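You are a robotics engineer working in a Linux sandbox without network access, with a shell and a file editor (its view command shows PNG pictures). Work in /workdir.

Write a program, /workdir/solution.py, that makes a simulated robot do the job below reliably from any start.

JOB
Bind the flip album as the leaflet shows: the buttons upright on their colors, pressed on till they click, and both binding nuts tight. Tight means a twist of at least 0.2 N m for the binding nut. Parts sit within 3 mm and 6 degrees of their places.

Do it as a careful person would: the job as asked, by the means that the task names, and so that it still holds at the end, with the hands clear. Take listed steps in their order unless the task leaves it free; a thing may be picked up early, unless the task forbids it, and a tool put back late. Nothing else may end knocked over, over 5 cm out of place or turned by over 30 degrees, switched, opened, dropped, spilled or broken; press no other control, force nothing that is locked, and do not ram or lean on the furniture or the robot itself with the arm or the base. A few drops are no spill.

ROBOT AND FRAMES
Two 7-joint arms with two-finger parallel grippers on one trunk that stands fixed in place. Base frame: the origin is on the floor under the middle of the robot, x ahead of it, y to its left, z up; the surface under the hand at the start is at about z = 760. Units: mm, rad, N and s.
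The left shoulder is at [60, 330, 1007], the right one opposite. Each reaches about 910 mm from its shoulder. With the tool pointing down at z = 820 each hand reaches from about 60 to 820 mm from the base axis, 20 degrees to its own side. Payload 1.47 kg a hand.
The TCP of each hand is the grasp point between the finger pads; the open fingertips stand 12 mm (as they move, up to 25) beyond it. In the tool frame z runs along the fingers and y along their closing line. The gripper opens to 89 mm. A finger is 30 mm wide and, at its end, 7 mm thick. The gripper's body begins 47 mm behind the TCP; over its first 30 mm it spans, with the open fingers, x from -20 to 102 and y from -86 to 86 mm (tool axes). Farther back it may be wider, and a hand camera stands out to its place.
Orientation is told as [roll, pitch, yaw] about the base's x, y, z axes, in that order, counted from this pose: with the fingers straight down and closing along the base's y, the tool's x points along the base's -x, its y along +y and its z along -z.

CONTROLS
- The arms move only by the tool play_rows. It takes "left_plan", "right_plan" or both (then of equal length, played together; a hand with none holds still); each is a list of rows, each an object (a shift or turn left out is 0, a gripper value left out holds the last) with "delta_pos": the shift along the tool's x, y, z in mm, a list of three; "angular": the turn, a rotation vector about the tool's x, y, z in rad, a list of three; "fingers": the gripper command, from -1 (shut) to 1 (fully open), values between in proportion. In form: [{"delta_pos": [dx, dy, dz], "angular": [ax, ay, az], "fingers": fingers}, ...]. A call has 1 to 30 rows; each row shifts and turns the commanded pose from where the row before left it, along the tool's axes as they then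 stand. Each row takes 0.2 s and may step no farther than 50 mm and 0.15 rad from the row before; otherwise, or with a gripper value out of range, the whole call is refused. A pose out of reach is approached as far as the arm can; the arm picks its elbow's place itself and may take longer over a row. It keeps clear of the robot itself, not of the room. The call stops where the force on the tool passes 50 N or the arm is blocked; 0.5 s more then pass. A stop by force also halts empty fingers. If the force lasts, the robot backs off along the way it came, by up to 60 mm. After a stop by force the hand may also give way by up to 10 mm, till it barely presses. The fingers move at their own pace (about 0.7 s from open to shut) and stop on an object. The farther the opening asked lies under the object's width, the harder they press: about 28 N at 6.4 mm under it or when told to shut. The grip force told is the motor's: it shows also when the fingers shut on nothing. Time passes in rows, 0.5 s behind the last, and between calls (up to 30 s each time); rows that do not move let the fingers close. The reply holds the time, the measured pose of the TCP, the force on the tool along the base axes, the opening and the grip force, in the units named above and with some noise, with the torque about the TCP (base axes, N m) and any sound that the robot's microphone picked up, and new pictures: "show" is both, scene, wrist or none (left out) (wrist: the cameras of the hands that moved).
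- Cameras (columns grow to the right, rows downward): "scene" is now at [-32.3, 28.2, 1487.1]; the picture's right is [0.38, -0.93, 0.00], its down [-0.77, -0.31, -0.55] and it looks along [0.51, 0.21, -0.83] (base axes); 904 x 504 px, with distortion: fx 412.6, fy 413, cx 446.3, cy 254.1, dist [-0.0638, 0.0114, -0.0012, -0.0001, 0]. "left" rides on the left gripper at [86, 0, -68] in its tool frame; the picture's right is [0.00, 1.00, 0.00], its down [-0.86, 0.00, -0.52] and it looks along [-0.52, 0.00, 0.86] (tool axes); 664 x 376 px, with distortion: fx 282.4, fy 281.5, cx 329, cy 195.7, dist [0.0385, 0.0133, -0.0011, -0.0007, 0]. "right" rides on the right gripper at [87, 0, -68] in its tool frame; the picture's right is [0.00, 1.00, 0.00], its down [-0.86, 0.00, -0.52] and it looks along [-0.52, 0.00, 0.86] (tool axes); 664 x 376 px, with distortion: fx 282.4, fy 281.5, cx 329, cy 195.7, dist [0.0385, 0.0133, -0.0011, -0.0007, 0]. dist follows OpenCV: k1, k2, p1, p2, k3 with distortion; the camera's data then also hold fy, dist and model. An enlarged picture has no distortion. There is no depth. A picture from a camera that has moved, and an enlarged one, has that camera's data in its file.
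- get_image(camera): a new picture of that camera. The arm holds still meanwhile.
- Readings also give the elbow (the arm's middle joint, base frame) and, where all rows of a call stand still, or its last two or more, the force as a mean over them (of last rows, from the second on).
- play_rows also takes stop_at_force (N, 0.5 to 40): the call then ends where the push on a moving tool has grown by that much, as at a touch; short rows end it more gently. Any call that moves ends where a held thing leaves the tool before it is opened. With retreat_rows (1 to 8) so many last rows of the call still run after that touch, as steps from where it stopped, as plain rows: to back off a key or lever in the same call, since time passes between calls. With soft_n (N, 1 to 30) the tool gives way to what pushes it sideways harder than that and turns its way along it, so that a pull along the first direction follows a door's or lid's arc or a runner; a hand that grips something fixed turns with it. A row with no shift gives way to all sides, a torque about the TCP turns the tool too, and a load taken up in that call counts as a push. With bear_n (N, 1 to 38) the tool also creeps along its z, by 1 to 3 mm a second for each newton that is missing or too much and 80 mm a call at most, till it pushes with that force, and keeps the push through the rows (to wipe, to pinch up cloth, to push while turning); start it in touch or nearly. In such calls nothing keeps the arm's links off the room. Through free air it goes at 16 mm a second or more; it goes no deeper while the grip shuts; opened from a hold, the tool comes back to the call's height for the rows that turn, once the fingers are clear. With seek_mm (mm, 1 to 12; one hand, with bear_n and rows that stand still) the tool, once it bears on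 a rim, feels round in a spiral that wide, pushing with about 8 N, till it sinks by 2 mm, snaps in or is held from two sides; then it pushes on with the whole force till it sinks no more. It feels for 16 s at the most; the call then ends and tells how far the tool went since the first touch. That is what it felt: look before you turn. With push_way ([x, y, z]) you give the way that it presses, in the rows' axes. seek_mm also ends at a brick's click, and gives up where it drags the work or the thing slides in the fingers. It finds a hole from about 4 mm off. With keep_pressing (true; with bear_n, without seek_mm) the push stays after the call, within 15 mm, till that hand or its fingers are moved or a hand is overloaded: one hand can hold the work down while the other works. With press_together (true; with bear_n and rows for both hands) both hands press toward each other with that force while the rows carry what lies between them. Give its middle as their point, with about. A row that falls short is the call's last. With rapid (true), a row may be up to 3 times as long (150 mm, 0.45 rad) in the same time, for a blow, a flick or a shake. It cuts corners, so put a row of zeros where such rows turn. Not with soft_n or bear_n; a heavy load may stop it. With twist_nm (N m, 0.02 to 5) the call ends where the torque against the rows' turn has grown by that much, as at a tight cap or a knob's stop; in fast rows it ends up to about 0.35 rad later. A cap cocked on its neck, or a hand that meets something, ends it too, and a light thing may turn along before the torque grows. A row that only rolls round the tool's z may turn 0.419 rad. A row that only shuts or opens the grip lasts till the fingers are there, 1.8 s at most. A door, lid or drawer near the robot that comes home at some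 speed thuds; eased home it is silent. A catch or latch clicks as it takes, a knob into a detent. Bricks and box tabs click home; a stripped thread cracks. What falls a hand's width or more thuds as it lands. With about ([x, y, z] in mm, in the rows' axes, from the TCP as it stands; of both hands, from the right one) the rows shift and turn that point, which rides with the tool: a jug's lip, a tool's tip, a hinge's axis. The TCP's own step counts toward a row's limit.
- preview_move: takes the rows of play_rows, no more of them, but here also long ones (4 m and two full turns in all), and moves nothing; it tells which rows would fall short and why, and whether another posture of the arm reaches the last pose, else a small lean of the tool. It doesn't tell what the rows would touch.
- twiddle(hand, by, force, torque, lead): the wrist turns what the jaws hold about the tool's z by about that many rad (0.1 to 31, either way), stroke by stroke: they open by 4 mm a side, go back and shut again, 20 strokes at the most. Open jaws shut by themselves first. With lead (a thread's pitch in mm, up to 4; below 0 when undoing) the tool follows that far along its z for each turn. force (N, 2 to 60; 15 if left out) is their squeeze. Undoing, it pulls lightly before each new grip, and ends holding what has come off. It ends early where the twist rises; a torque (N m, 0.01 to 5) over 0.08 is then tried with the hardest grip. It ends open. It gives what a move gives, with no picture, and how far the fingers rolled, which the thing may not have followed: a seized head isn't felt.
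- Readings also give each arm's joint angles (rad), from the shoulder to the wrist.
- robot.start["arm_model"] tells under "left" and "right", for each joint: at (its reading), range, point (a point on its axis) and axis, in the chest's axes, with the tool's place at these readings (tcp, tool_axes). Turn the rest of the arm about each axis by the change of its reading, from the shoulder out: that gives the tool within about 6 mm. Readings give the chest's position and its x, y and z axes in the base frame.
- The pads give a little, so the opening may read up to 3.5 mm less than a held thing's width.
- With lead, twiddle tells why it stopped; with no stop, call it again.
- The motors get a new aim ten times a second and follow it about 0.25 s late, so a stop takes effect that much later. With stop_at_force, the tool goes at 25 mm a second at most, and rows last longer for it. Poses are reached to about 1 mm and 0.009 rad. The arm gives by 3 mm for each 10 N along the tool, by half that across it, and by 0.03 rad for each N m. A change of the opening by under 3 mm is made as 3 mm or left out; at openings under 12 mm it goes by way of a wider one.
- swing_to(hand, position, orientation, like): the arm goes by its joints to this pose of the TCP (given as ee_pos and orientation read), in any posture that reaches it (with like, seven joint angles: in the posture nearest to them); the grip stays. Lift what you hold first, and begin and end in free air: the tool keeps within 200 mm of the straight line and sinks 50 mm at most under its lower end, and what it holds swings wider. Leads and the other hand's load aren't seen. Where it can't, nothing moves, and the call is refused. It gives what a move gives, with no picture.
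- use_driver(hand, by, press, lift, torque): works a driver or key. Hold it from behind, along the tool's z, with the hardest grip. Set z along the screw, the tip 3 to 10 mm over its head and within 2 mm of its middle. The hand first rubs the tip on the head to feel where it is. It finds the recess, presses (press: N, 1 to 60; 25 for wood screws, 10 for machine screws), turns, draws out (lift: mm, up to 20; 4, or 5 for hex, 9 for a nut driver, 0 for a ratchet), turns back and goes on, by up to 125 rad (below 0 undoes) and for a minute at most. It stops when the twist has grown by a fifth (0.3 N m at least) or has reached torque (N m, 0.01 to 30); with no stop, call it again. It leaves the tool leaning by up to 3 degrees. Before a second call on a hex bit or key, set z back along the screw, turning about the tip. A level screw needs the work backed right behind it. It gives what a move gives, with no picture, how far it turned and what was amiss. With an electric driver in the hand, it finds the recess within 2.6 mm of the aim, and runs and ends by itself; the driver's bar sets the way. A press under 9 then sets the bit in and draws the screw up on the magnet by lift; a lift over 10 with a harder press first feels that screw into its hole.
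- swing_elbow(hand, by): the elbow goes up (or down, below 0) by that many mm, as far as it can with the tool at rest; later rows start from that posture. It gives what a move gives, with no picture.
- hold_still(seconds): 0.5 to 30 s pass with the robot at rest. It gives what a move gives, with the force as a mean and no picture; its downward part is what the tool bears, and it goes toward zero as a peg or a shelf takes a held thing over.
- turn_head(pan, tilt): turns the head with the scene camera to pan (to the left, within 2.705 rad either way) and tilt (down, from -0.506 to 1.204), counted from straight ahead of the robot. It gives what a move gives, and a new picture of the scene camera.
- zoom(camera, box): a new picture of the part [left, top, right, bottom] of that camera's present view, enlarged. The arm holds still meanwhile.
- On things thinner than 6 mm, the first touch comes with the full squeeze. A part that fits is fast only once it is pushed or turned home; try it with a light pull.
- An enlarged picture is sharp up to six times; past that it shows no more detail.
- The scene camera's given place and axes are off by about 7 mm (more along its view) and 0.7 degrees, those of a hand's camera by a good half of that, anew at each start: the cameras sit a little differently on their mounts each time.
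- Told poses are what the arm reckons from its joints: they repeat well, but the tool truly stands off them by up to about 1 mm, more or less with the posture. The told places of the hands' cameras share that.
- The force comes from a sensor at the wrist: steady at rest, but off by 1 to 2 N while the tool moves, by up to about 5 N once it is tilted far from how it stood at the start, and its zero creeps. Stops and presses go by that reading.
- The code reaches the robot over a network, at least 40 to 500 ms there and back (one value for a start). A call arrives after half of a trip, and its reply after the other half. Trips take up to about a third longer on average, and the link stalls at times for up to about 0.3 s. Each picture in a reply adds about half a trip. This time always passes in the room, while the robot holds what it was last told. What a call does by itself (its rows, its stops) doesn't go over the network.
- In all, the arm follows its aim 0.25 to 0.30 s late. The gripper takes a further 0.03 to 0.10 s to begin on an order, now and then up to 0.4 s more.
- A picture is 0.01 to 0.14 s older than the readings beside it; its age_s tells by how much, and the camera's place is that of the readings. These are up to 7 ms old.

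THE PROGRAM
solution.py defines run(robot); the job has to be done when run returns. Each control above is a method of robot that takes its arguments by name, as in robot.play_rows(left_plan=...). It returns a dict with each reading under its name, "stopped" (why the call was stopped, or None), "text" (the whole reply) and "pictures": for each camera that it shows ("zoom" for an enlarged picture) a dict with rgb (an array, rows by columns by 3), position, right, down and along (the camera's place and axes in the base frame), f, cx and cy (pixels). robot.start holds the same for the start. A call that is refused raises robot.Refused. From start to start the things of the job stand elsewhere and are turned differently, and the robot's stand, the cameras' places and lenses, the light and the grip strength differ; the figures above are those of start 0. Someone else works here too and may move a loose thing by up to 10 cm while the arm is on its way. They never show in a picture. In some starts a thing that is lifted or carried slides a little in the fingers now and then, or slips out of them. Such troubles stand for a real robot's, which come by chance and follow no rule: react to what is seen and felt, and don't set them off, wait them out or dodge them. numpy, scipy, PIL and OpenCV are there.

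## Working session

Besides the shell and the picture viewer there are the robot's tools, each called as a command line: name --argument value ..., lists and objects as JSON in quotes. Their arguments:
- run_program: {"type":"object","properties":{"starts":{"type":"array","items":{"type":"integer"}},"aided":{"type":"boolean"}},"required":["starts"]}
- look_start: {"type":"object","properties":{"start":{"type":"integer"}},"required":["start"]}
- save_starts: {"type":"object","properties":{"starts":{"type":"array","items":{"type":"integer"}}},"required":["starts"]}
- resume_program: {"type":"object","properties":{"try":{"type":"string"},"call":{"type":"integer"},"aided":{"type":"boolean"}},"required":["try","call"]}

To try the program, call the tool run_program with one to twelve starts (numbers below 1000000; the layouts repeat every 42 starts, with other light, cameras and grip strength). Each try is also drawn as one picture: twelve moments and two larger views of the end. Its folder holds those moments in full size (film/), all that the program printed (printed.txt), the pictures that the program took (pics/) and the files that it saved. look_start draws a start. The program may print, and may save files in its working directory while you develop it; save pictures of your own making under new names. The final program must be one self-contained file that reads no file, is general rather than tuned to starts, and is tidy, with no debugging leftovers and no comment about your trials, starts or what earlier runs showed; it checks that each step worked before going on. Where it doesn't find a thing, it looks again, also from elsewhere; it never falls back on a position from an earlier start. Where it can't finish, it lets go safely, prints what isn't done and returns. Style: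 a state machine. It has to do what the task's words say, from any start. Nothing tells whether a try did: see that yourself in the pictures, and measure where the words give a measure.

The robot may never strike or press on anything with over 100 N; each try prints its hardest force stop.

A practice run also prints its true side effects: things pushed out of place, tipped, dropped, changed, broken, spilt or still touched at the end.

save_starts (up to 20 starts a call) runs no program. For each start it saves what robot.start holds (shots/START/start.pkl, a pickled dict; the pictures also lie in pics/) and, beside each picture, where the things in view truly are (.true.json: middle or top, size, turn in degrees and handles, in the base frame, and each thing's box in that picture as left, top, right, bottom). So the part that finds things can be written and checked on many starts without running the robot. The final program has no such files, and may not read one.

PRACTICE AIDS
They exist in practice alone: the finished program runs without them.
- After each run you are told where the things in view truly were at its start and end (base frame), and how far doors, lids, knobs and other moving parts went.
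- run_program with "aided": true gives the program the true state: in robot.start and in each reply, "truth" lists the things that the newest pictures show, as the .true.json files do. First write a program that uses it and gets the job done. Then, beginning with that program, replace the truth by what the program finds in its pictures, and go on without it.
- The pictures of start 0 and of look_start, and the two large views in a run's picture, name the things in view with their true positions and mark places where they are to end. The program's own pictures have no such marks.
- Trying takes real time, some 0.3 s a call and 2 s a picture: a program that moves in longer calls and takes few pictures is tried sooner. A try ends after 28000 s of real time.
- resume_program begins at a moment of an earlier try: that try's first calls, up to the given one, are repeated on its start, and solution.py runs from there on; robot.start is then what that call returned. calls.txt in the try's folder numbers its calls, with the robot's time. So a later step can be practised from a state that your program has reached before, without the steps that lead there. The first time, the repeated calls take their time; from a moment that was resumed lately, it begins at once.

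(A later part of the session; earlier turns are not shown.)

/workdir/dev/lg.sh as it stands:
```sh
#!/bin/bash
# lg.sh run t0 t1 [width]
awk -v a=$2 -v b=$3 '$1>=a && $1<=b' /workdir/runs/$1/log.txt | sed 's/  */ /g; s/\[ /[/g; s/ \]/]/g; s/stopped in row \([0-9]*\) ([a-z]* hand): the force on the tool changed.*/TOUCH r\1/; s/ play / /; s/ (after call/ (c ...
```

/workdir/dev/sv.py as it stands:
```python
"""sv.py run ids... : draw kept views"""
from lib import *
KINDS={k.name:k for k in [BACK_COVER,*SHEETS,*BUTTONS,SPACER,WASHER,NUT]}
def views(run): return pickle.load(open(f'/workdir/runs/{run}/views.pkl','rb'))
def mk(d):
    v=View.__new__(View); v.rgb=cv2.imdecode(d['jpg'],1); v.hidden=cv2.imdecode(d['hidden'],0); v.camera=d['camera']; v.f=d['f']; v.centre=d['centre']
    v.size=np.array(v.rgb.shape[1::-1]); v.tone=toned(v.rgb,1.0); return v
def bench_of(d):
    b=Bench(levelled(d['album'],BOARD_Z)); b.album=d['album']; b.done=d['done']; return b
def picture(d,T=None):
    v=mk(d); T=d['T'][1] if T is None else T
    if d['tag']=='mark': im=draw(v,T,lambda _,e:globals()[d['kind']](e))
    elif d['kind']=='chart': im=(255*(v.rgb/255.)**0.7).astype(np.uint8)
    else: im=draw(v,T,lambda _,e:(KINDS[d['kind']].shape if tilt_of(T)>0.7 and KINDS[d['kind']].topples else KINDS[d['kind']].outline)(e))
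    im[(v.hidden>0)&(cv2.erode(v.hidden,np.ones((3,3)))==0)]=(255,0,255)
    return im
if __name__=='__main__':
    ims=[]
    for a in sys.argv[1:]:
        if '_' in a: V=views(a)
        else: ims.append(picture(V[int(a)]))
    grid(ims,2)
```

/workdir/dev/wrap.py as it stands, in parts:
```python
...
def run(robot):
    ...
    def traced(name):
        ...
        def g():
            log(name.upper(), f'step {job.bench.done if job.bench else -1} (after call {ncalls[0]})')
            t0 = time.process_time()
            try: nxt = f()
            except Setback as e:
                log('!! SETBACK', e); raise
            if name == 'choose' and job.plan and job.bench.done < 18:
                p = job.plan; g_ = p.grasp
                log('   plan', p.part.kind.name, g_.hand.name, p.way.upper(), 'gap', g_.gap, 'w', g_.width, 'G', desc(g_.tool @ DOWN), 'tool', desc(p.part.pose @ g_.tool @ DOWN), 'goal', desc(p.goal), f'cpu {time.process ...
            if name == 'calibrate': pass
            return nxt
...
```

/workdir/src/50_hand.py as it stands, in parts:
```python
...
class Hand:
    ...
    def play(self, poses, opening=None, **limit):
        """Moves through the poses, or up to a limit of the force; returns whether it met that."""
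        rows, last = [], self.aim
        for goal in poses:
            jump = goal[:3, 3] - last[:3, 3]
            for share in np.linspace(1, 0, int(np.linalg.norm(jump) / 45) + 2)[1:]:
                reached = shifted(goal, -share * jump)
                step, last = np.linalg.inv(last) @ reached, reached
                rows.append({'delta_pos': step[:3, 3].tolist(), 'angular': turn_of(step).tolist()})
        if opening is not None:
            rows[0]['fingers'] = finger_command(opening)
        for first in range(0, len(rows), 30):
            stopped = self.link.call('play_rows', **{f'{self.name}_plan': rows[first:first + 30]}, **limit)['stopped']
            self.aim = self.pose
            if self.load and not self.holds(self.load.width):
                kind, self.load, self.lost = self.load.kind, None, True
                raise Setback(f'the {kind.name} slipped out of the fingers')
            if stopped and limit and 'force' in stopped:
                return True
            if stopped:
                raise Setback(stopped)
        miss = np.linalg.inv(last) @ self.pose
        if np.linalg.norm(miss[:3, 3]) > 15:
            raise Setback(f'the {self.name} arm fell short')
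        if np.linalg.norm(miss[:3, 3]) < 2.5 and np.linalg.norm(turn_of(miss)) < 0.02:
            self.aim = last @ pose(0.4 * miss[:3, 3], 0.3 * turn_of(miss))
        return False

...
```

run_program --starts '[7,45,46,47,48,50,51,53]'

```text
start 7: the program ran to its end; ended at 545 s after 308 calls; force stops 0; side effects: none; picture: runs/039_start7/film.png
truly, at the start (base frame, mm): spacer strip middle [487.0, -340.0, 778.0], turned -90.0 degrees; green album page middle [523.0, 145.0, 779.0], turned -90.0 degrees; spacer strip middle [531.0, -340.0, 778.0], turned -90.0 degrees; cream album page middle [627.0, 300.0, 779.0], turned -90.0 degrees; spacer strip middle [575.0, -340.0, 778.0], turned -90.0 degrees; purple album page middle [523.0, -185.0, 779.0], turned -90.0 degrees; spacer strip middle [619.0, -340.0, 778.0], turned -90.0 degrees; orange album page middle [523.0, 300.0, 779.0], turned -90.0 degrees; spacer strip middle [663.0, -340.0, 778.0], turned -90.0 degrees; album front cover middle [627.0, 145.0, 778.0], turned -90.0 degrees; washer middle [495.0, 10.0, 776.0], turned -90.0 degrees; washer middle [495.0, -50.0, 776.0], turned -90.0 degrees; pumpkin button middle [694.0, -181.0, 770.0], turned 145.0 degrees; ghost button middle [457.0, -162.0, 770.0], turned 45.0 degrees; cat button middle [585.0, -212.0, 771.0], turned 28.0 degrees; bat button middle [694.0, -109.0, 770.0], turned -102.0 degrees
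truly, at the end (base frame, mm): spacer strip middle [487.0, -340.0, 778.0], turned -90.0 degrees; green album page middle [574.0, -19.0, 791.0], turned -90.0 degrees; spacer strip middle [594.0, -20.0, 800.0], turned -90.0 degrees; cream album page middle [574.0, -20.0, 799.0], turned -90.0 degrees; spacer strip middle [594.0, -20.0, 784.0], turned -90.0 degrees; purple album page middle [525.0, -9.0, 794.0], turned -91.0 degrees; spacer strip middle [594.0, -19.0, 792.0], turned -90.0 degrees; orange album page middle [523.0, 300.0, 779.0], turned -90.0 degrees; spacer strip middle [663.0, -340.0, 778.0], turned -90.0 degrees; album front cover middle [627.0, 145.0, 778.0], turned -90.0 degrees; washer middle [495.0, 9.0, 776.0], turned -90.0 degrees; washer middle [495.0, -50.0, 776.0], turned -90.0 degrees; pumpkin button middle [694.0, -181.0, 769.0], turned 146.0 degrees; ghost button middle [457.0, -163.0, 770.0], turned 44.0 degrees; cat button middle [585.0, -212.0, 771.0], turned 28.0 degrees; bat button middle [694.0, -109.0, 769.0], turned -102.0 degrees
Not done: purple page, spacer, orange page, spacer, front cover, pumpkin button, ghost button, cat button, bat button, washer, washer, nut, nut

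start 45: the program ran to its end; ended at 232 s after 139 calls; force stops 0; side effects: none; picture: runs/039_start45/film.png
truly, at the start (base frame, mm): spacer strip middle [337.0, -90.0, 778.0], turned -90.0 degrees; green album page middle [373.0, 395.0, 779.0], turned -90.0 degrees; spacer strip middle [381.0, -90.0, 778.0], turned -90.0 degrees; cream album page middle [477.0, 550.0, 779.0], turned -90.0 degrees; spacer strip middle [425.0, -90.0, 778.0], turned -90.0 degrees; purple album page middle [373.0, 65.0, 779.0], turned -90.0 degrees; spacer strip middle [469.0, -90.0, 778.0], turned -90.0 degrees; orange album page middle [373.0, 550.0, 779.0], turned -90.0 degrees; spacer strip middle [513.0, -90.0, 778.0], turned -90.0 degrees; album front cover middle [477.0, 395.0, 778.0], turned -90.0 degrees; washer middle [345.0, 260.0, 776.0], turned -90.0 degrees; washer middle [345.0, 200.0, 776.0], turned -90.0 degrees; pumpkin button middle [467.0, 93.0, 771.0], turned -131.0 degrees; ghost button middle [543.0, 88.0, 770.0], turned 115.0 degrees; cat button middle [547.0, 250.0, 768.0], turned -12.0 degrees; bat button middle [505.0, 271.0, 771.0], turned 57.0 degrees
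truly, at the end (base frame, mm): spacer strip middle [337.0, -90.0, 778.0], turned -90.0 degrees; green album page middle [382.0, 269.0, 782.0], turned -90.0 degrees; spacer strip middle [381.0, -90.0, 778.0], turned -90.0 degrees; cream album page middle [477.0, 550.0, 779.0], turned -90.0 degrees; spacer strip middle [445.0, 230.0, 784.0], turned -90.0 degrees; purple album page middle [373.0, 65.0, 779.0], turned -90.0 degrees; spacer strip middle [469.0, -90.0, 778.0], turned -90.0 degrees; orange album page middle [373.0, 550.0, 779.0], turned -90.0 degrees; spacer strip middle [513.0, -90.0, 778.0], turned -90.0 degrees; album front cover middle [477.0, 395.0, 778.0], turned -90.0 degrees; washer middle [345.0, 260.0, 776.0], turned -90.0 degrees; washer middle [345.0, 200.0, 776.0], turned -90.0 degrees; pumpkin button middle [467.0, 93.0, 771.0], turned -131.0 degrees; ghost button middle [543.0, 88.0, 770.0], turned 115.0 degrees; cat button middle [547.0, 250.0, 768.0], turned -12.0 degrees; bat button middle [505.0, 271.0, 771.0], turned 57.0 degrees
Not done: green page, spacer, cream page, spacer, purple page, spacer, orange page, spacer, front cover, pumpkin button, ghost button, cat button, bat button, washer, washer, nut, nut

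start 46: the program ran to its end; ended at 729 s after 433 calls; force stops 0; side effects: none; picture: runs/039_start46/film.png
truly, at the start (base frame, mm): spacer strip middle [387.0, -90.0, 778.0], turned -90.0 degrees; green album page middle [423.0, 395.0, 779.0], turned -90.0 degrees; spacer strip middle [431.0, -90.0, 778.0], turned -90.0 degrees; cream album page middle [527.0, 550.0, 779.0], turned -90.0 degrees; spacer strip middle [475.0, -90.0, 778.0], turned -90.0 degrees; purple album page middle [423.0, 65.0, 779.0], turned -90.0 degrees; spacer strip middle [519.0, -90.0, 778.0], turned -90.0 degrees; orange album page middle [423.0, 550.0, 779.0], turned -90.0 degrees; spacer strip middle [563.0, -90.0, 778.0], turned -90.0 degrees; album front cover middle [527.0, 395.0, 778.0], turned -90.0 degrees; washer middle [395.0, 260.0, 776.0], turned -90.0 degrees; washer middle [395.0, 200.0, 776.0], turned -90.0 degrees; pumpkin button middle [388.0, 300.0, 771.0], turned -39.0 degrees; ghost button middle [604.0, 252.0, 765.0], turned 1.0 degrees; cat button middle [549.0, 252.0, 771.0], turned -47.0 degrees; bat button middle [589.0, 37.0, 771.0], turned 146.0 degrees
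truly, at the end (base frame, mm): spacer strip middle [495.0, 230.0, 815.0], turned -91.0 degrees; green album page middle [475.0, 230.0, 791.0], turned -90.0 degrees; spacer strip middle [495.0, 230.0, 799.0], turned -90.0 degrees; cream album page middle [475.0, 231.0, 799.0], turned -90.0 degrees; spacer strip middle [496.0, 230.0, 784.0], turned -90.0 degrees; purple album page middle [475.0, 230.0, 806.0], turned -90.0 degrees; spacer strip middle [495.0, 230.0, 792.0], turned -90.0 degrees; orange album page middle [475.0, 230.0, 814.0], turned -90.0 degrees; spacer strip middle [495.0, 230.0, 807.0], turned 90.0 degrees; album front cover middle [464.0, 315.0, 802.0], turned -90.0 degrees; washer middle [395.0, 260.0, 776.0], turned -90.0 degrees; washer middle [395.0, 200.0, 776.0], turned -90.0 degrees; pumpkin button middle [388.0, 300.0, 771.0], turned -39.0 degrees; ghost button middle [604.0, 252.0, 765.0], turned 1.0 degrees; cat button middle [549.0, 252.0, 771.0], turned -47.0 degrees; bat button middle [589.0, 37.0, 771.0], turned 146.0 degrees
Not done: front cover, pumpkin button, ghost button, cat button, bat button, washer, washer, nut, nut

start 47: the program ran to its end; ended at 546 s after 271 calls; force stops 0; side effects: none; picture: runs/039_start47/film.png
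truly, at the start (base frame, mm): spacer strip middle [537.0, -240.0, 778.0], turned -90.0 degrees; green album page middle [573.0, 245.0, 779.0], turned -90.0 degrees; spacer strip middle [581.0, -240.0, 778.0], turned -90.0 degrees; cream album page middle [677.0, 400.0, 779.0], turned -90.0 degrees; spacer strip middle [625.0, -240.0, 778.0], turned -90.0 degrees; purple album page middle [573.0, -85.0, 779.0], turned -90.0 degrees; spacer strip middle [669.0, -240.0, 778.0], turned -90.0 degrees; orange album page middle [573.0, 400.0, 779.0], turned -90.0 degrees; spacer strip middle [713.0, -240.0, 778.0], turned -90.0 degrees; album front cover middle [677.0, 245.0, 778.0], turned -90.0 degrees; washer middle [545.0, 110.0, 776.0], turned -90.0 degrees; washer middle [545.0, 50.0, 776.0], turned -90.0 degrees; pumpkin button middle [503.0, -193.0, 768.0], turned -24.0 degrees; ghost button middle [725.0, 3.0, 771.0], turned 40.0 degrees; cat button middle [632.0, -36.0, 771.0], turned -51.0 degrees; bat button middle [755.0, -300.0, 765.0], turned -137.0 degrees
truly, at the end (base frame, mm): spacer strip middle [537.0, -240.0, 778.0], turned -90.0 degrees; green album page middle [624.0, 80.0, 791.0], turned -90.0 degrees; spacer strip middle [581.0, -240.0, 778.0], turned -90.0 degrees; cream album page middle [580.0, 125.0, 786.0], turned -89.0 degrees; spacer strip middle [644.0, 80.0, 784.0], turned 90.0 degrees; purple album page middle [573.0, -85.0, 779.0], turned -90.0 degrees; spacer strip middle [644.0, 80.0, 792.0], turned 90.0 degrees; orange album page middle [573.0, 400.0, 779.0], turned -90.0 degrees; spacer strip middle [713.0, -240.0, 778.0], turned -90.0 degrees; album front cover middle [677.0, 245.0, 778.0], turned -90.0 degrees; washer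 middle [545.0, 110.0, 776.0], turned -90.0 degrees; washer middle [545.0, 50.0, 776.0], turned -90.0 degrees; pumpkin button middle [502.0, -193.0, 768.0], turned -24.0 degrees; ghost button middle [725.0, 3.0, 771.0], turned 40.0 degrees; cat button middle [632.0, -36.0, 771.0], turned -51.0 degrees; bat button middle [755.0, -300.0, 765.0], turned -137.0 degrees
Not done: cream page, spacer, purple page, spacer, orange page, spacer, front cover, pumpkin button, ghost button, cat button, bat button, washer, washer, nut, nut

start 48: the program ran to its end; ended at 1471 s after 674 calls; force stops 0; side effects: none; picture: runs/039_start48/film.png
truly, at the start (base frame, mm): spacer strip middle [437.0, -140.0, 778.0], turned -90.0 degrees; green album page middle [473.0, 345.0, 779.0], turned -90.0 degrees; spacer strip middle [481.0, -140.0, 778.0], turned -90.0 degrees; cream album page middle [577.0, 500.0, 779.0], turned -90.0 degrees; spacer strip middle [525.0, -140.0, 778.0], turned -90.0 degrees; purple album page middle [473.0, 15.0, 779.0], turned -90.0 degrees; spacer strip middle [569.0, -140.0, 778.0], turned -90.0 degrees; orange album page middle [473.0, 500.0, 779.0], turned -90.0 degrees; spacer strip middle [613.0, -140.0, 778.0], turned -90.0 degrees; album front cover middle [577.0, 345.0, 778.0], turned -90.0 degrees; washer middle [445.0, 210.0, 776.0], turned -90.0 degrees; washer middle [445.0, 150.0, 776.0], turned -90.0 degrees; pumpkin button middle [570.0, -3.0, 771.0], turned -147.0 degrees; ghost button middle [523.0, -229.0, 769.0], turned 67.0 degrees; cat button middle [419.0, -52.0, 771.0], turned -81.0 degrees; bat button middle [531.0, 100.0, 771.0], turned 104.0 degrees
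truly, at the end (base frame, mm): spacer strip middle [546.0, 181.0, 815.0], turned -90.0 degrees; green album page middle [525.0, 181.0, 791.0], turned -90.0 degrees; spacer strip middle [546.0, 180.0, 799.0], turned -90.0 degrees; cream album page middle [525.0, 181.0, 799.0], turned -90.0 degrees; spacer strip middle [545.0, 180.0, 784.0], turned -90.0 degrees; purple album page middle [526.0, 180.0, 806.0], turned -90.0 degrees; spacer strip middle [545.0, 180.0, 792.0], turned -90.0 degrees; orange album page middle [525.0, 180.0, 814.0], turned -90.0 degrees; spacer strip middle [546.0, 181.0, 807.0], turned -90.0 degrees; album front cover middle [526.0, 181.0, 822.0], turned -90.0 degrees; washer middle [482.0, 220.0, 768.0], turned -52.0 degrees; washer middle [546.0, 221.0, 823.0], turned 10.0 degrees; pumpkin button middle [513.0, 223.0, 826.0], turned -91.0 degrees; ghost button middle [513.0, 195.0, 826.0], turned -89.0 degrees; cat button middle [513.0, 167.0, 826.0], turned -90.0 degrees; bat button middle [513.0, 139.0, 826.0], turned -90.0 degrees
Not done: washer, nut, nut

start 50: the program ran to its end; ended at 1000 s after 463 calls; force stops 0; side effects: none; picture: runs/039_start50/film.png
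truly, at the start (base frame, mm): spacer strip middle [387.0, -90.0, 778.0], turned -90.0 degrees; green album page middle [423.0, 395.0, 779.0], turned -90.0 degrees; spacer strip middle [431.0, -90.0, 778.0], turned -90.0 degrees; cream album page middle [527.0, 550.0, 779.0], turned -90.0 degrees; spacer strip middle [475.0, -90.0, 778.0], turned -90.0 degrees; purple album page middle [423.0, 65.0, 779.0], turned -90.0 degrees; spacer strip middle [519.0, -90.0, 778.0], turned -90.0 degrees; orange album page middle [423.0, 550.0, 779.0], turned -90.0 degrees; spacer strip middle [563.0, -90.0, 778.0], turned -90.0 degrees; album front cover middle [527.0, 395.0, 778.0], turned -90.0 degrees; washer middle [395.0, 260.0, 776.0], turned -90.0 degrees; washer middle [395.0, 200.0, 776.0], turned -90.0 degrees; pumpkin button middle [516.0, 59.0, 771.0], turned 174.0 degrees; ghost button middle [571.0, 34.0, 771.0], turned 103.0 degrees; cat button middle [548.0, 176.0, 771.0], turned 65.0 degrees; bat button middle [432.0, 212.0, 771.0], turned 94.0 degrees
truly, at the end (base frame, mm): spacer strip middle [496.0, 229.0, 807.0], turned -89.0 degrees; green album page middle [476.0, 229.0, 791.0], turned -90.0 degrees; spacer strip middle [495.0, 229.0, 799.0], turned -90.0 degrees; cream album page middle [475.0, 229.0, 799.0], turned -90.0 degrees; spacer strip middle [496.0, 229.0, 784.0], turned -90.0 degrees; purple album page middle [476.0, 229.0, 806.0], turned -90.0 degrees; spacer strip middle [496.0, 229.0, 792.0], turned -90.0 degrees; orange album page middle [476.0, 229.0, 814.0], turned -90.0 degrees; spacer strip middle [527.0, 216.0, 773.0], turned -91.0 degrees; album front cover middle [527.0, 395.0, 778.0], turned -90.0 degrees; washer middle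 [395.0, 260.0, 776.0], turned -90.0 degrees; washer middle [395.0, 200.0, 776.0], turned -90.0 degrees; pumpkin button middle [516.0, 59.0, 771.0], turned 174.0 degrees; ghost button middle [571.0, 34.0, 771.0], turned 103.0 degrees; cat button middle [548.0, 176.0, 771.0], turned 65.0 degrees; bat button middle [432.0, 212.0, 771.0], turned 94.0 degrees
Not done: spacer, front cover, pumpkin button, ghost button, cat button, bat button, washer, washer, nut, nut

start 51: the program ran to its end; ended at 1451 s after 768 calls; force stops 0; side effects: none; picture: runs/039_start51/film.png
truly, at the start (base frame, mm): spacer strip middle [337.0, -140.0, 778.0], turned -90.0 degrees; green album page middle [373.0, 345.0, 779.0], turned -90.0 degrees; spacer strip middle [381.0, -140.0, 778.0], turned -90.0 degrees; cream album page middle [477.0, 500.0, 779.0], turned -90.0 degrees; spacer strip middle [425.0, -140.0, 778.0], turned -90.0 degrees; purple album page middle [373.0, 15.0, 779.0], turned -90.0 degrees; spacer strip middle [469.0, -140.0, 778.0], turned -90.0 degrees; orange album page middle [373.0, 500.0, 779.0], turned -90.0 degrees; spacer strip middle [513.0, -140.0, 778.0], turned -90.0 degrees; album front cover middle [477.0, 345.0, 778.0], turned -90.0 degrees; washer middle [345.0, 210.0, 776.0], turned -90.0 degrees; washer middle [345.0, 150.0, 776.0], turned -90.0 degrees; pumpkin button middle [558.0, 35.0, 765.0], turned 62.0 degrees; ghost button middle [552.0, 223.0, 765.0], turned -33.0 degrees; cat button middle [488.0, 121.0, 771.0], turned 103.0 degrees; bat button middle [535.0, -38.0, 771.0], turned -3.0 degrees
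truly, at the end (base frame, mm): spacer strip middle [445.0, 180.0, 815.0], turned -90.0 degrees; green album page middle [424.0, 179.0, 791.0], turned -90.0 degrees; spacer strip middle [445.0, 180.0, 799.0], turned -90.0 degrees; cream album page middle [425.0, 180.0, 799.0], turned -90.0 degrees; spacer strip middle [445.0, 180.0, 784.0], turned -90.0 degrees; purple album page middle [425.0, 180.0, 806.0], turned -90.0 degrees; spacer strip middle [444.0, 180.0, 792.0], turned -90.0 degrees; orange album page middle [425.0, 180.0, 814.0], turned -90.0 degrees; spacer strip middle [445.0, 180.0, 807.0], turned -90.0 degrees; album front cover middle [425.0, 180.0, 822.0], turned -90.0 degrees; washer middle [352.0, 225.0, 768.0], turned 103.0 degrees; washer middle [445.0, 220.0, 823.0], turned 54.0 degrees; pumpkin button middle [412.0, 222.0, 826.0], turned -91.0 degrees; ghost button middle [412.0, 194.0, 826.0], turned -90.0 degrees; cat button middle [411.0, 166.0, 826.0], turned -89.0 degrees; bat button middle [411.0, 138.0, 826.0], turned -90.0 degrees
Not done: washer, nut, nut

start 53: the program ran to its end; ended at 520 s after 285 calls; force stops 0; side effects: none; picture: runs/039_start53/film.png
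truly, at the start (base frame, mm): spacer strip middle [337.0, -140.0, 778.0], turned -90.0 degrees; green album page middle [373.0, 345.0, 779.0], turned -90.0 degrees; spacer strip middle [381.0, -140.0, 778.0], turned -90.0 degrees; cream album page middle [477.0, 500.0, 779.0], turned -90.0 degrees; spacer strip middle [425.0, -140.0, 778.0], turned -90.0 degrees; purple album page middle [373.0, 15.0, 779.0], turned -90.0 degrees; spacer strip middle [469.0, -140.0, 778.0], turned -90.0 degrees; orange album page middle [373.0, 500.0, 779.0], turned -90.0 degrees; spacer strip middle [513.0, -140.0, 778.0], turned -90.0 degrees; album front cover middle [477.0, 345.0, 778.0], turned -90.0 degrees; washer middle [345.0, 210.0, 776.0], turned -90.0 degrees; washer middle [345.0, 150.0, 776.0], turned -90.0 degrees; pumpkin button middle [422.0, -242.0, 765.0], turned 179.0 degrees; ghost button middle [501.0, 198.0, 771.0], turned 64.0 degrees; cat button middle [304.0, 132.0, 769.0], turned -1.0 degrees; bat button middle [431.0, 4.0, 771.0], turned 59.0 degrees
truly, at the end (base frame, mm): spacer strip middle [337.0, -140.0, 778.0], turned -90.0 degrees; green album page middle [424.0, 180.0, 791.0], turned -90.0 degrees; spacer strip middle [444.0, 180.0, 800.0], turned -90.0 degrees; cream album page middle [425.0, 180.0, 799.0], turned -90.0 degrees; spacer strip middle [444.0, 180.0, 784.0], turned -90.0 degrees; purple album page middle [376.0, 161.0, 787.0], turned -90.0 degrees; spacer strip middle [445.0, 181.0, 792.0], turned -90.0 degrees; orange album page middle [373.0, 500.0, 779.0], turned -90.0 degrees; spacer strip middle [513.0, -140.0, 778.0], turned -90.0 degrees; album front cover middle [477.0, 345.0, 778.0], turned -90.0 degrees; washer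 middle [345.0, 210.0, 776.0], turned -90.0 degrees; washer middle [344.0, 150.0, 776.0], turned -90.0 degrees; pumpkin button middle [422.0, -242.0, 765.0], turned 179.0 degrees; ghost button middle [501.0, 198.0, 771.0], turned 64.0 degrees; cat button middle [304.0, 132.0, 769.0], turned -1.0 degrees; bat button middle [431.0, 4.0, 771.0], turned 59.0 degrees
Not done: purple page, spacer, orange page, spacer, front cover, pumpkin button, ghost button, cat button, bat button, washer, washer, nut, nut
```

```bash
cd /workdir; for s in 7 45 46 47 48 50 51 53; do echo "== $s"; grep -E 'DROP|SETBACK|plan .*(DRAG|RELAY)|END' runs/039_start$s/log.txt | sed -E 's/ +/ /g; s/!! SETBACK//; s/gap.*//; s/slipped out of the fingers/slip/' | grep -v slip | tr '\n' '|' | cut -c1-900; echo; done
```

```text
== 7
 65.4 DROP spacer 1 of 15| 134.9 DROP green page 5 of 7| 199.8 DROP spacer 10 of 15| 318.6 DROP spacer 12 of 16| 383.1 DROP purple page 9 of 10| 425.5  the purple page is nowhere to be seen| 461.9  the purple page is nowhere to be seen| 499.1  the purple page is nowhere to be seen| 534.6  the purple page is nowhere to be seen| 545.3 END 5|

== 45
 86.8 DROP green page 7 of 8| 129.4  the green page is nowhere to be seen| 162.0  the green page is nowhere to be seen| 194.8  the green page is nowhere to be seen| 227.6  the green page is nowhere to be seen| 231.7 END 1|

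== 46
 43.5 DROP spacer 1 of 16| 192.2 DROP cream page 7 of 14| 222.7  the cream page is not where it was seen| 277.3 DROP spacer 7 of 16| 288.1 plan spacer left DRAG | 314.0  the spacer is not where it was seen| 321.6 plan spacer left DRAG | 426.4 DROP spacer 9 of 15| 493.4 DROP orange page 1 of 13| 591.6 DROP front cover 6 of 9| 632.6  the front cover is nowhere to be seen| 663.2  the front cover is nowhere to be seen| 694.0  the front cover is nowhere to be seen| 724.2  the front cover is nowhere to be seen| 728.7 END 9|

== 47
 110.9 DROP green page 1 of 7| 182.0 DROP spacer 8 of 27| 210.8  the fingers did not get hold of the spacer| 219.4  the spacer is not where it was seen| 227.3  there is no way to pick up the spacer| 253.4 plan spacer right DRAG | 275.2 plan spacer right DRAG | 353.8 DROP cream page 13 of 14| 407.7  the cream page is nowhere to be seen| 452.1  the cream page is nowhere to be seen| 496.1  the cream page is nowhere to be seen| 539.6  the cream page is nowhere to be seen| 546.1 END 3|

== 48
 91.4 DROP green page 0 of 8| 503.3  the fingers did not get hold of the pumpkin button| 512.3  the pumpkin button is not where it was seen| 535.6 DROP pumpkin button 1 of 11| 710.2 plan bat button right RELAY | 717.8 plan bat button right RELAY | 820.2 DROP washer 8 of 15| 839.0  there is no way to pick up the washer| 884.2  the washer is not where it was seen| 910.0  the washer is not where it was seen| 936.5  the washer is not where it was seen| 939.2 plan washer left RELAY | 948.2  the washer is not where it was seen| 957.8  the washer is not where it was seen| 988.3  the washer is not where it was seen| 1032.5  the washer is nowhere to be seen| 1117.1  there is no way to pick up the washer| 1153.2  there is no way to pick up the washer| 1209.3  the washer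 is not where it was seen| 1231.1  the washer is not where it was seen| 1260.1  the washer is not where it was seen| 1302.8  the w

== 50
 52.8 DROP spacer 0 of 15| 241.2 DROP cream page 10 of 14| 277.1  the cream page is not where it was seen| 458.2 DROP spacer 13 of 15| 516.8  the spacer is nowhere to be seen| 638.3  the spacer is not where it was seen| 655.8  the spacer is not where it was seen| 702.6  the spacer is not where it was seen| 726.4  the spacer is not where it was seen| 780.0  the spacer is nowhere to be seen| 802.9  the spacer is not where it was seen| 821.2  the spacer is not where it was seen| 849.3  the spacer is not where it was seen| 867.6  the spacer is not where it was seen| 894.5  there is no way to pick up the spacer| 938.1  there is no way to pick up the spacer| 992.8  the spacer is nowhere to be seen| 1000.0 END 8|

== 51
 43.0 DROP spacer 1 of 16| 62.4  the spacer is not where it was seen| 116.3 DROP green page 4 of 7| 176.4 DROP spacer 1 of 15| 194.3  the spacer is not where it was seen| 285.9 DROP spacer 0 of 16| 306.2  the spacer is not where it was seen| 440.0 DROP orange page 6 of 13| 539.5 DROP front cover 2 of 9| 588.4 plan pumpkin button left RELAY | 657.8 plan ghost button left RELAY | 663.3 plan ghost button left RELAY | 728.0 plan cat button left RELAY | 733.5 plan cat button left RELAY | 871.4 DROP washer 8 of 15| 882.7 plan washer left DRAG | 913.2  the washer is not where it was seen| 925.4  there is no way to pick up the washer| 938.8  there is no way to pick up the washer| 970.0  the washer is not where it was seen| 987.4  the washer is not where it was seen| 1010.7  the washer is not where it was seen| 1034.3  the washer is not where it was seen| 1058.5  the washer is not where it was se

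== 53
 87.0 DROP green page 0 of 7| 306.0  the purple page is not where it was seen| 328.7  the purple page is not where it was seen| 370.9  the purple page is nowhere to be seen| 395.3  the purple page is not where it was seen| 420.7  the purple page is not where it was seen| 463.6  the purple page is nowhere to be seen| 487.8  the purple page is not where it was seen| 512.6  the purple page is not where it was seen| 520.2 END 5|
```

```bash
cd /workdir; for s in 7 45 46 47 53 50; do echo == $s; grep -E 'sightings#' runs/039_start$s/log.txt | tail -32 | awk '{printf "%s:%s ", $1,$2}' | cut -c1-400; echo; done; dev/lg.sh 039_start53 285 340 200 | grep -v ' c[0-9]* '
```

```text
== 7
400.6:sightings#44 407.9:sightings#48 410.6:sightings#49 413.1:sightings#50 415.7:sightings#51 418.6:sightings#52 422.1:sightings#53 425.5:sightings#54 437.6:sightings#55 445.5:sightings#59 448.1:sightings#60 450.8:sightings#61 453.5:sightings#62 456.6:sightings#63 459.3:sightings#64 461.9:sightings#65 474.1:sightings#66 482.2:sightings#70 485.1:sightings#71 487.8:sightings#72 490.5:sightings#73 4

== 45
102.0:sightings#12 113.0:sightings#16 115.8:sightings#17 118.5:sightings#18 121.3:sightings#19 124.0:sightings#20 126.7:sightings#21 129.4:sightings#22 133.6:sightings#23 145.3:sightings#27 148.2:sightings#28 150.9:sightings#29 153.7:sightings#30 156.5:sightings#31 159.2:sightings#32 162.0:sightings#33 166.1:sightings#34 177.8:sightings#38 180.5:sightings#39 183.3:sightings#40 186.1:sightings#41 1

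== 46
606.6:sightings#79 616.9:sightings#83 619.4:sightings#84 621.9:sightings#85 624.4:sightings#86 626.9:sightings#87 629.9:sightings#88 632.6:sightings#89 637.1:sightings#90 647.5:sightings#94 650.2:sightings#95 652.7:sightings#96 655.2:sightings#97 657.7:sightings#98 660.7:sightings#99 663.2:sightings#100 667.9:sightings#101 678.2:sightings#105 680.7:sightings#106 683.2:sightings#107 685.9:sightings

== 47
371.2:sightings#39 384.7:sightings#43 388.9:sightings#44 392.4:sightings#45 396.5:sightings#46 400.0:sightings#47 403.7:sightings#48 407.7:sightings#49 414.2:sightings#50 428.4:sightings#54 433.0:sightings#55 436.5:sightings#56 440.5:sightings#57 444.2:sightings#58 448.2:sightings#59 452.1:sightings#60 458.4:sightings#61 473.0:sightings#65 478.0:sightings#66 481.9:sightings#67 485.8:sightings#68 4

== 53
9.3:sightings#0 93.8:sightings#11 280.4:sightings#33 287.6:sightings#34 308.5:sightings#40 315.0:sightings#41 331.2:sightings#47 339.1:sightings#48 352.8:sightings#52 356.6:sightings#53 359.5:sightings#54 362.3:sightings#55 365.2:sightings#56 368.0:sightings#57 370.9:sightings#58 375.2:sightings#59 398.9:sightings#65 405.8:sightings#66 423.2:sightings#72 430.9:sightings#73 445.2:sightings#77 448.4

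== 50
622.5:sightings#77 641.6:sightings#83 660.0:sightings#86 667.7:sightings#87 712.3:sightings#95 730.6:sightings#98 740.0:sightings#99 754.0:sightings#103 758.5:sightings#104 762.9:sightings#105 767.2:sightings#106 771.4:sightings#107 775.7:sightings#108 780.0:sightings#109 786.2:sightings#110 807.1:sightings#116 825.3:sightings#119 833.4:sightings#120 852.8:sightings#126 871.8:sightings#129 879.5:s

 287.6 sightings#34 1 of 1 missing []
 287.6 purple page 0.71 [-41.96 -17.49 12.55] yaw 2.7 lean [6.5 -12.9] tilt 14
 287.6 CHOOSE step 5 (c 167)
 287.6 LOOK step 5 (c 167)
 297.6 measure#38 purple page 0.58 shift [-5.86 0.4 0.25] tilt 19 [377.35 162.15 778.78] yaw -0.0 lean [-1.5 -19.2] 
 306.0 measure#39 purple page 0.60 shift [-6.55 -0.83 0.33] tilt 18 [376.68 160.88 778.86] yaw -0.1 lean [0.8 -18.] 
 306.0 !! SETBACK the purple page is not where it was seen
 306.0 RECOVER step 5 (c 172)
 306.0 SEARCH step 5 (c 172)
 308.5 sightings#40 0 of 1 missing ['purple page']
 315.0 sightings#41 1 of 1 missing []
 315.0 purple page 0.70 [-42.03 -17.5 12.62] yaw 2.7 lean [6.6 -12.9] tilt 14
 315.0 CHOOSE step 5 (c 181)
 315.0 LOOK step 5 (c 181)
 324.7 measure#45 purple page 0.43 shift [-3.77 -3.76 1.5] tilt 18 [379.42 157.84 780.1] yaw -4.5 lean [7.4 -16.1] 
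 328.7 measure#46 purple page 0.36 shift [-9.92 0.61 2.18] tilt 18 [373.27 162.21 780.78] yaw 0.5 lean [7.4 -16.3] 
 328.7 !! SETBACK the purple page is not where it was seen
 328.7 RECOVER step 5 (c 185)
 328.7 SEARCH step 5 (c 185)
 331.2 sightings#47 0 of 1 missing ['purple page']
 339.1 sightings#48 0 of 1 missing ['purple page']
```

```bash
cd /workdir; for s in 7 45 46 47 50; do grep -E -A8 'DROP' runs/039_start$s/log.txt | grep -E 'DROP|sightings#' | tail -2 | cut -c1-80; done; cd dev; python sv.py 039_start7 43 039_start45 11 039_start46 78 039_start47 38 039_start53 33 39
```

```text
  383.1 DROP purple page 9 of 10
  392.2    sightings#43 0 of 1 missing ['purple page']
   86.8 DROP green page 7 of 8
   95.3    sightings#11 0 of 1 missing ['green page']
  591.6 DROP front cover 6 of 9
  600.4    sightings#78 0 of 1 missing ['front cover']
  353.8 DROP cream page 13 of 14
  362.8    sightings#38 0 of 1 missing ['cream page']
  458.2 DROP spacer 13 of 15
  468.2    sightings#55 0 of 1 missing ['spacer']
```

View /workdir/pics/m.png

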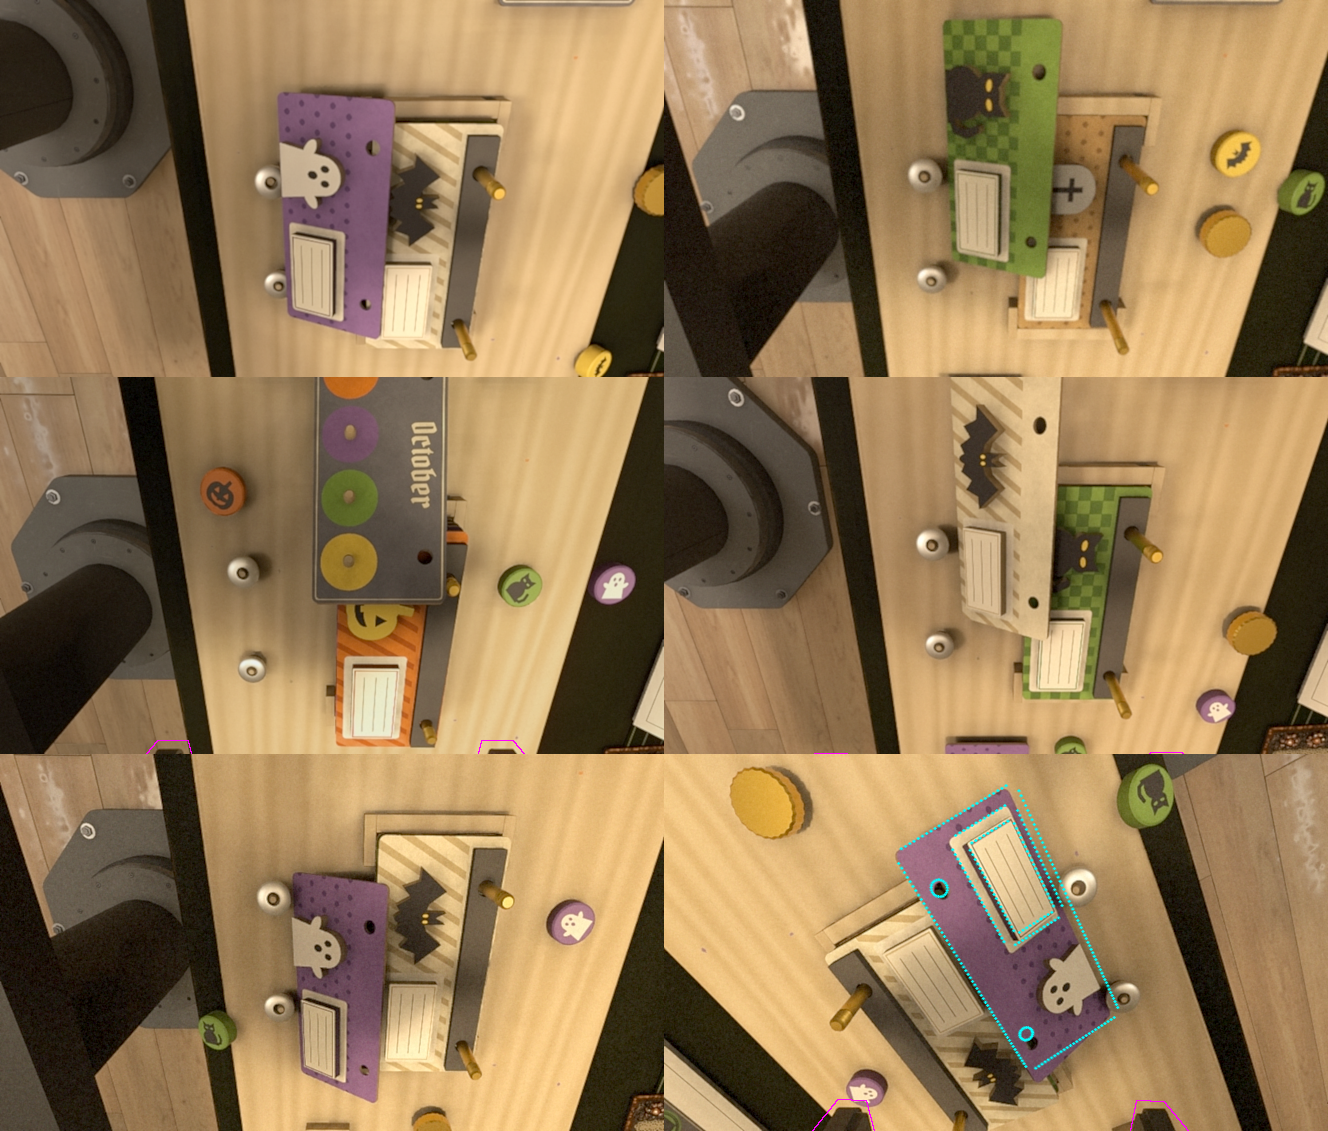

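```bash
cd /workdir; dev/lg.sh 039_start48 818 890 210 | grep -v ' c[0-9]* '; echo; dev/lg.sh 039_start51 870 945 210
```

```text
 820.2 CARRY step 14 (c 420)
 820.2 DROP washer 8 of 15
 823.1 !! SETBACK the washer slipped out of the fingers
 823.1 RECOVER step 14 (c 421)
 824.4 SEARCH step 14 (c 422)
 829.1 sightings#85 1 of 1 missing []
 829.1 washer 0.71 [-43.25 37.79 -7.45] yaw 0.2 lean [15.5 0.1] tilt 15
 829.1 CHOOSE step 14 (c 424)
 829.1 LOOK step 14 (c 424)
 832.9 measure#86 washer 0.63 shift [0.77 0.67 6.71] tilt 6 [482.53 218.42 765.32] yaw -0.2 lean [-1.5 -5.9] 
 832.9 CHOOSE step 14 (c 426)
 832.9 CHOOSE step 14 (c 426)
 832.9 LOOK step 14 (c 426)
 839.0 measure#87 washer 0.81 shift [-0.39 1.73 4.45] tilt 0 [482.33 220.11 769.77] yaw -0.2 lean [-0.4 0.2] 
 839.0 CHOOSE step 14 (c 428)
 839.0 CHOOSE step 14 (c 428)
 839.0 !! SETBACK there is no way to pick up the washer
 839.0 RECOVER step 14 (c 428)
 839.0 SEARCH step 14 (c 428)
 875.1 sightings#88 1 of 1 missing []
 875.1 washer 0.74 [-43.21 42.4 -8.18] yaw -0.2 lean [7.6 -1.6] tilt 8
 875.1 CHOOSE step 14 (c 430)
 875.1 LOOK step 14 (c 430)
 878.8 measure#89 washer 0.59 shift [-0.26 0.48 3.8] tilt 12 [481.39 222.56 761.6] yaw -0.2 lean [-0.2 -12.5] 
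 884.2 measure#90 washer 0.45 shift [-2.05 -7.09 -4.] tilt 10 [480.28 215.08 753.81] yaw 0.5 lean [-3. 9.3] 
 884.2 !! SETBACK the washer is not where it was seen
 884.2 RECOVER step 14 (c 434)
 884.2 SEARCH step 14 (c 434)
 886.6 sightings#91 0 of 1 missing ['washer']

 870.2 c491 l 1 [346.4 209.9 797.4] [0. 0. 1.05] F [0.3 0.3 0.2] w 16.4 27.4 
 871.4 c492 l 3 [345.9 210.1 809.1] [0. 0. 1.05] F [-0.2 0.3 0.] w 16.4 27.5 
 871.4 CARRY step 14 (c 492)
 871.4 DROP washer 8 of 15
 874.0 c493 l 10 [398.6 222.1 867.] [-0.01 -0. 2.23] F [-0.1 0.6 0.] w 29.6 0.0 
 874.0 !! SETBACK the washer slipped out of the fingers
 874.0 RECOVER step 14 (c 493)
 875.1 c494 l 2 [398. 222.7 875.6] [-0.01 -0. 2.22] F [0. 0.4 0.] w 29.6 0.0 
 875.1 SEARCH step 14 (c 494)
 879.5 c495 l 19 [398.6 202.7 956.8] [0. -0.01 -1.56] F [0.2 0.3 0.6] w 69.6 0.1 q [0.5 -0.4 -0.2 2.4 -0.1 1.1 2.] 
 879.5 sightings#100 1 of 1 missing []
 879.5 washer 0.84 [-73.63 40.21 -7.94] yaw 0.1 lean [-4.7 5.1] tilt 7
 879.5 CHOOSE step 14 (c 496)
 879.5 LOOK step 14 (c 496)
 882.7 c497 l 5 [351.2 199.6 869.7] [-0. -0. -1.57] F [0. 0.1 -0.1] w 69.6 0.1 
 882.7 measure#101 washer 0.68 shift [2.49 2.76 9.7] tilt 16 [354.18 222.57 767.7] yaw -0.0 lean [-15.3 4.3] 
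 882.7 CHOOSE step 14 (c 498)
 882.7 plan washer left DRAG gap 0 w 10.0 G [2.07 -3.42 26.89] yaw 60.0 lean [15.3 -4.3] tool [358.22 227.64 798.07] yaw 60.0 lean [-0. 0.] goal [332.89 245.09 771.45] yaw -0.0 lean [-15.3 4.3] cpu 9.1
 882.7 DRAG step 14 (c 498)
 898.7 c499 l 28 [357.8 227.2 866.] [0. 0. 1.05] F [-0.1 0.5 0.2] w 9.2 0.0 q [1.2 -0.5 -0.8 2.7 -0.5 0.9 -1.4] 
 901.7 c500 l 12 3.0 [358.1 227.4 806.1] [0. 0. 1.05] F [-0.1 0.3 -0.1] w 9.2 0.0 q [1.3 -0.3 -1. 2.8 -0.5 0.6 -1.4] 
 904.1 c501 l 8 3.0 [358.6 227.7 795.] [0. 0. 1.05] F [-0.1 0.7 0.5] w 9.2 0.0 TOUCH r8
 906.3 c502 l 8 8.0 [337.6 248.6 795.4] [0. 0. 1.05] F [-0.2 0.2 0.2] w 9.2 0.1 
 907.6 c503 l 3 [337.7 249. 818.2] [0. 0. 1.05] F [0.3 0.3 0.] w 9.2 0.1 
 907.6 CHOOSE step 14 (c 503)
 907.6 plan washer left BIND gap 6 w 17 G [-1.1 -4.09 21.28] yaw 75.0 lean [10. -2.7] tool [333.43 246.76 793.08] yaw 75.0 lean [-5.3 1.7] goal [444.18 220.1 824.86] yaw 90.1 lean [0. 0.] cpu 0.7
 907.6 LOOK step 14 (c 503)
 909.7 c504 l 4 [338.1 264. 883.9] [-0. -0. 1.3] F [0. 0.5 -0.1] w 70.0 0.0 
 909.7 measure#102 washer 0.11 shift [5.32 -11.66 3.97] tilt 13 [338.25 233.31 775.45] yaw -0.3 lean [-11.7 5.6] 
 913.2 c506 l 13 [313.2 250. 883.5] [-0. -0. 2.88] F [-0.1 0.2 -0.3] w 70.0 0.0 q [0.6 -0.7 -0.3 2.8 -0.3 1. 0.3] 
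 913.2 measure#103 washer 0.11 shift [6.22 -10.74 1.29] tilt 13 [339.4 233.87 772.76] yaw -0.0 lean [0.1 13.5] 
 913.2 !! SETBACK the washer is not where it was seen
 913.2 RECOVER step 14 (c 507)
 913.2 SEARCH step 14 (c 507)
 916.2 c508 l 11 [366. 265.3 956.] [0. 0. 1.57] F [-0.1 -0.1 0.] w 70.0 0.1 q [1. -0.7 -0.7 2.6 -0.4 1.2 -1.] 
 916.2 sightings#104 1 of 1 missing []
 916.2 washer 0.73 [-73.17 47.35 -8.98] yaw 0.0 lean [7.9 3.9] tilt 9
 916.2 CHOOSE step 14 (c 509)
 916.2 LOOK step 14 (c 509)
 919.3 c510 l 5 [351.2 246.4 867.6] [0. 0. 1.57] F [-0.2 0.2 -0.5] w 70.0 0.2 
 919.3 measure#105 washer 0.63 shift [0.22 1.28 3.19] tilt 0 [352.27 228.17 760.23] yaw 0.0 lean [-0.2 -0.2] 
 919.3 CHOOSE step 14 (c 511)
 919.3 CHOOSE step 14 (c 511)
 919.3 LOOK step 14 (c 511)
 925.4 c512 l 2 [352.1 248.2 870.4] [0. 0. 1.57] F [-0.1 0.1 -0.1] w 70.0 0.0 
 925.4 measure#106 washer 0.66 shift [-0.08 0.73 -0.08] tilt 38 [352.21 227.79 759.78] yaw 0.1 lean [37.8 0.6] 
 925.4 CHOOSE step 14 (c 513)
 925.4 CHOOSE step 14 (c 513)
 925.4 !! SETBACK there is no way to pick up the washer
 925.4 RECOVER step 14 (c 513)
 925.4 SEARCH step 14 (c 513)
 935.7 c514 l 24 [365.4 207.8 955.6] [0. 0. -1.57] F [0.2 0.5 -0.3] w 70.0 0.1 q [0.4 -0.5 -0.1 2.5 -0. 1.1 2.] 
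 935.7 sightings#107 1 of 1 missing []
 935.7 washer 0.79 [-73.38 42.72 -6.83] yaw 0.1 lean [0.3 2.6] tilt 3
 935.7 CHOOSE step 14 (c 515)
 935.7 LOOK step 14 (c 515)
 938.8 c516 l 5 [351.9 201.8 868.8] [0. 0. -1.57] F [-0.1 0.1 -0.4] w 70.0 0.1 
 938.8 measure#108 washer 0.62 shift [0.79 1.94 8.09] tilt 16 [352.78 224.43 767.19] yaw -0.1 lean [-15.9 1.2] 
 938.8 CHOOSE step 14 (c 517)
 938.8 CHOOSE step 14 (c 517)
 938.8 !! SETBACK there is no way to pick up the washer
 938.8 RECOVER step 14 (c 517)
```

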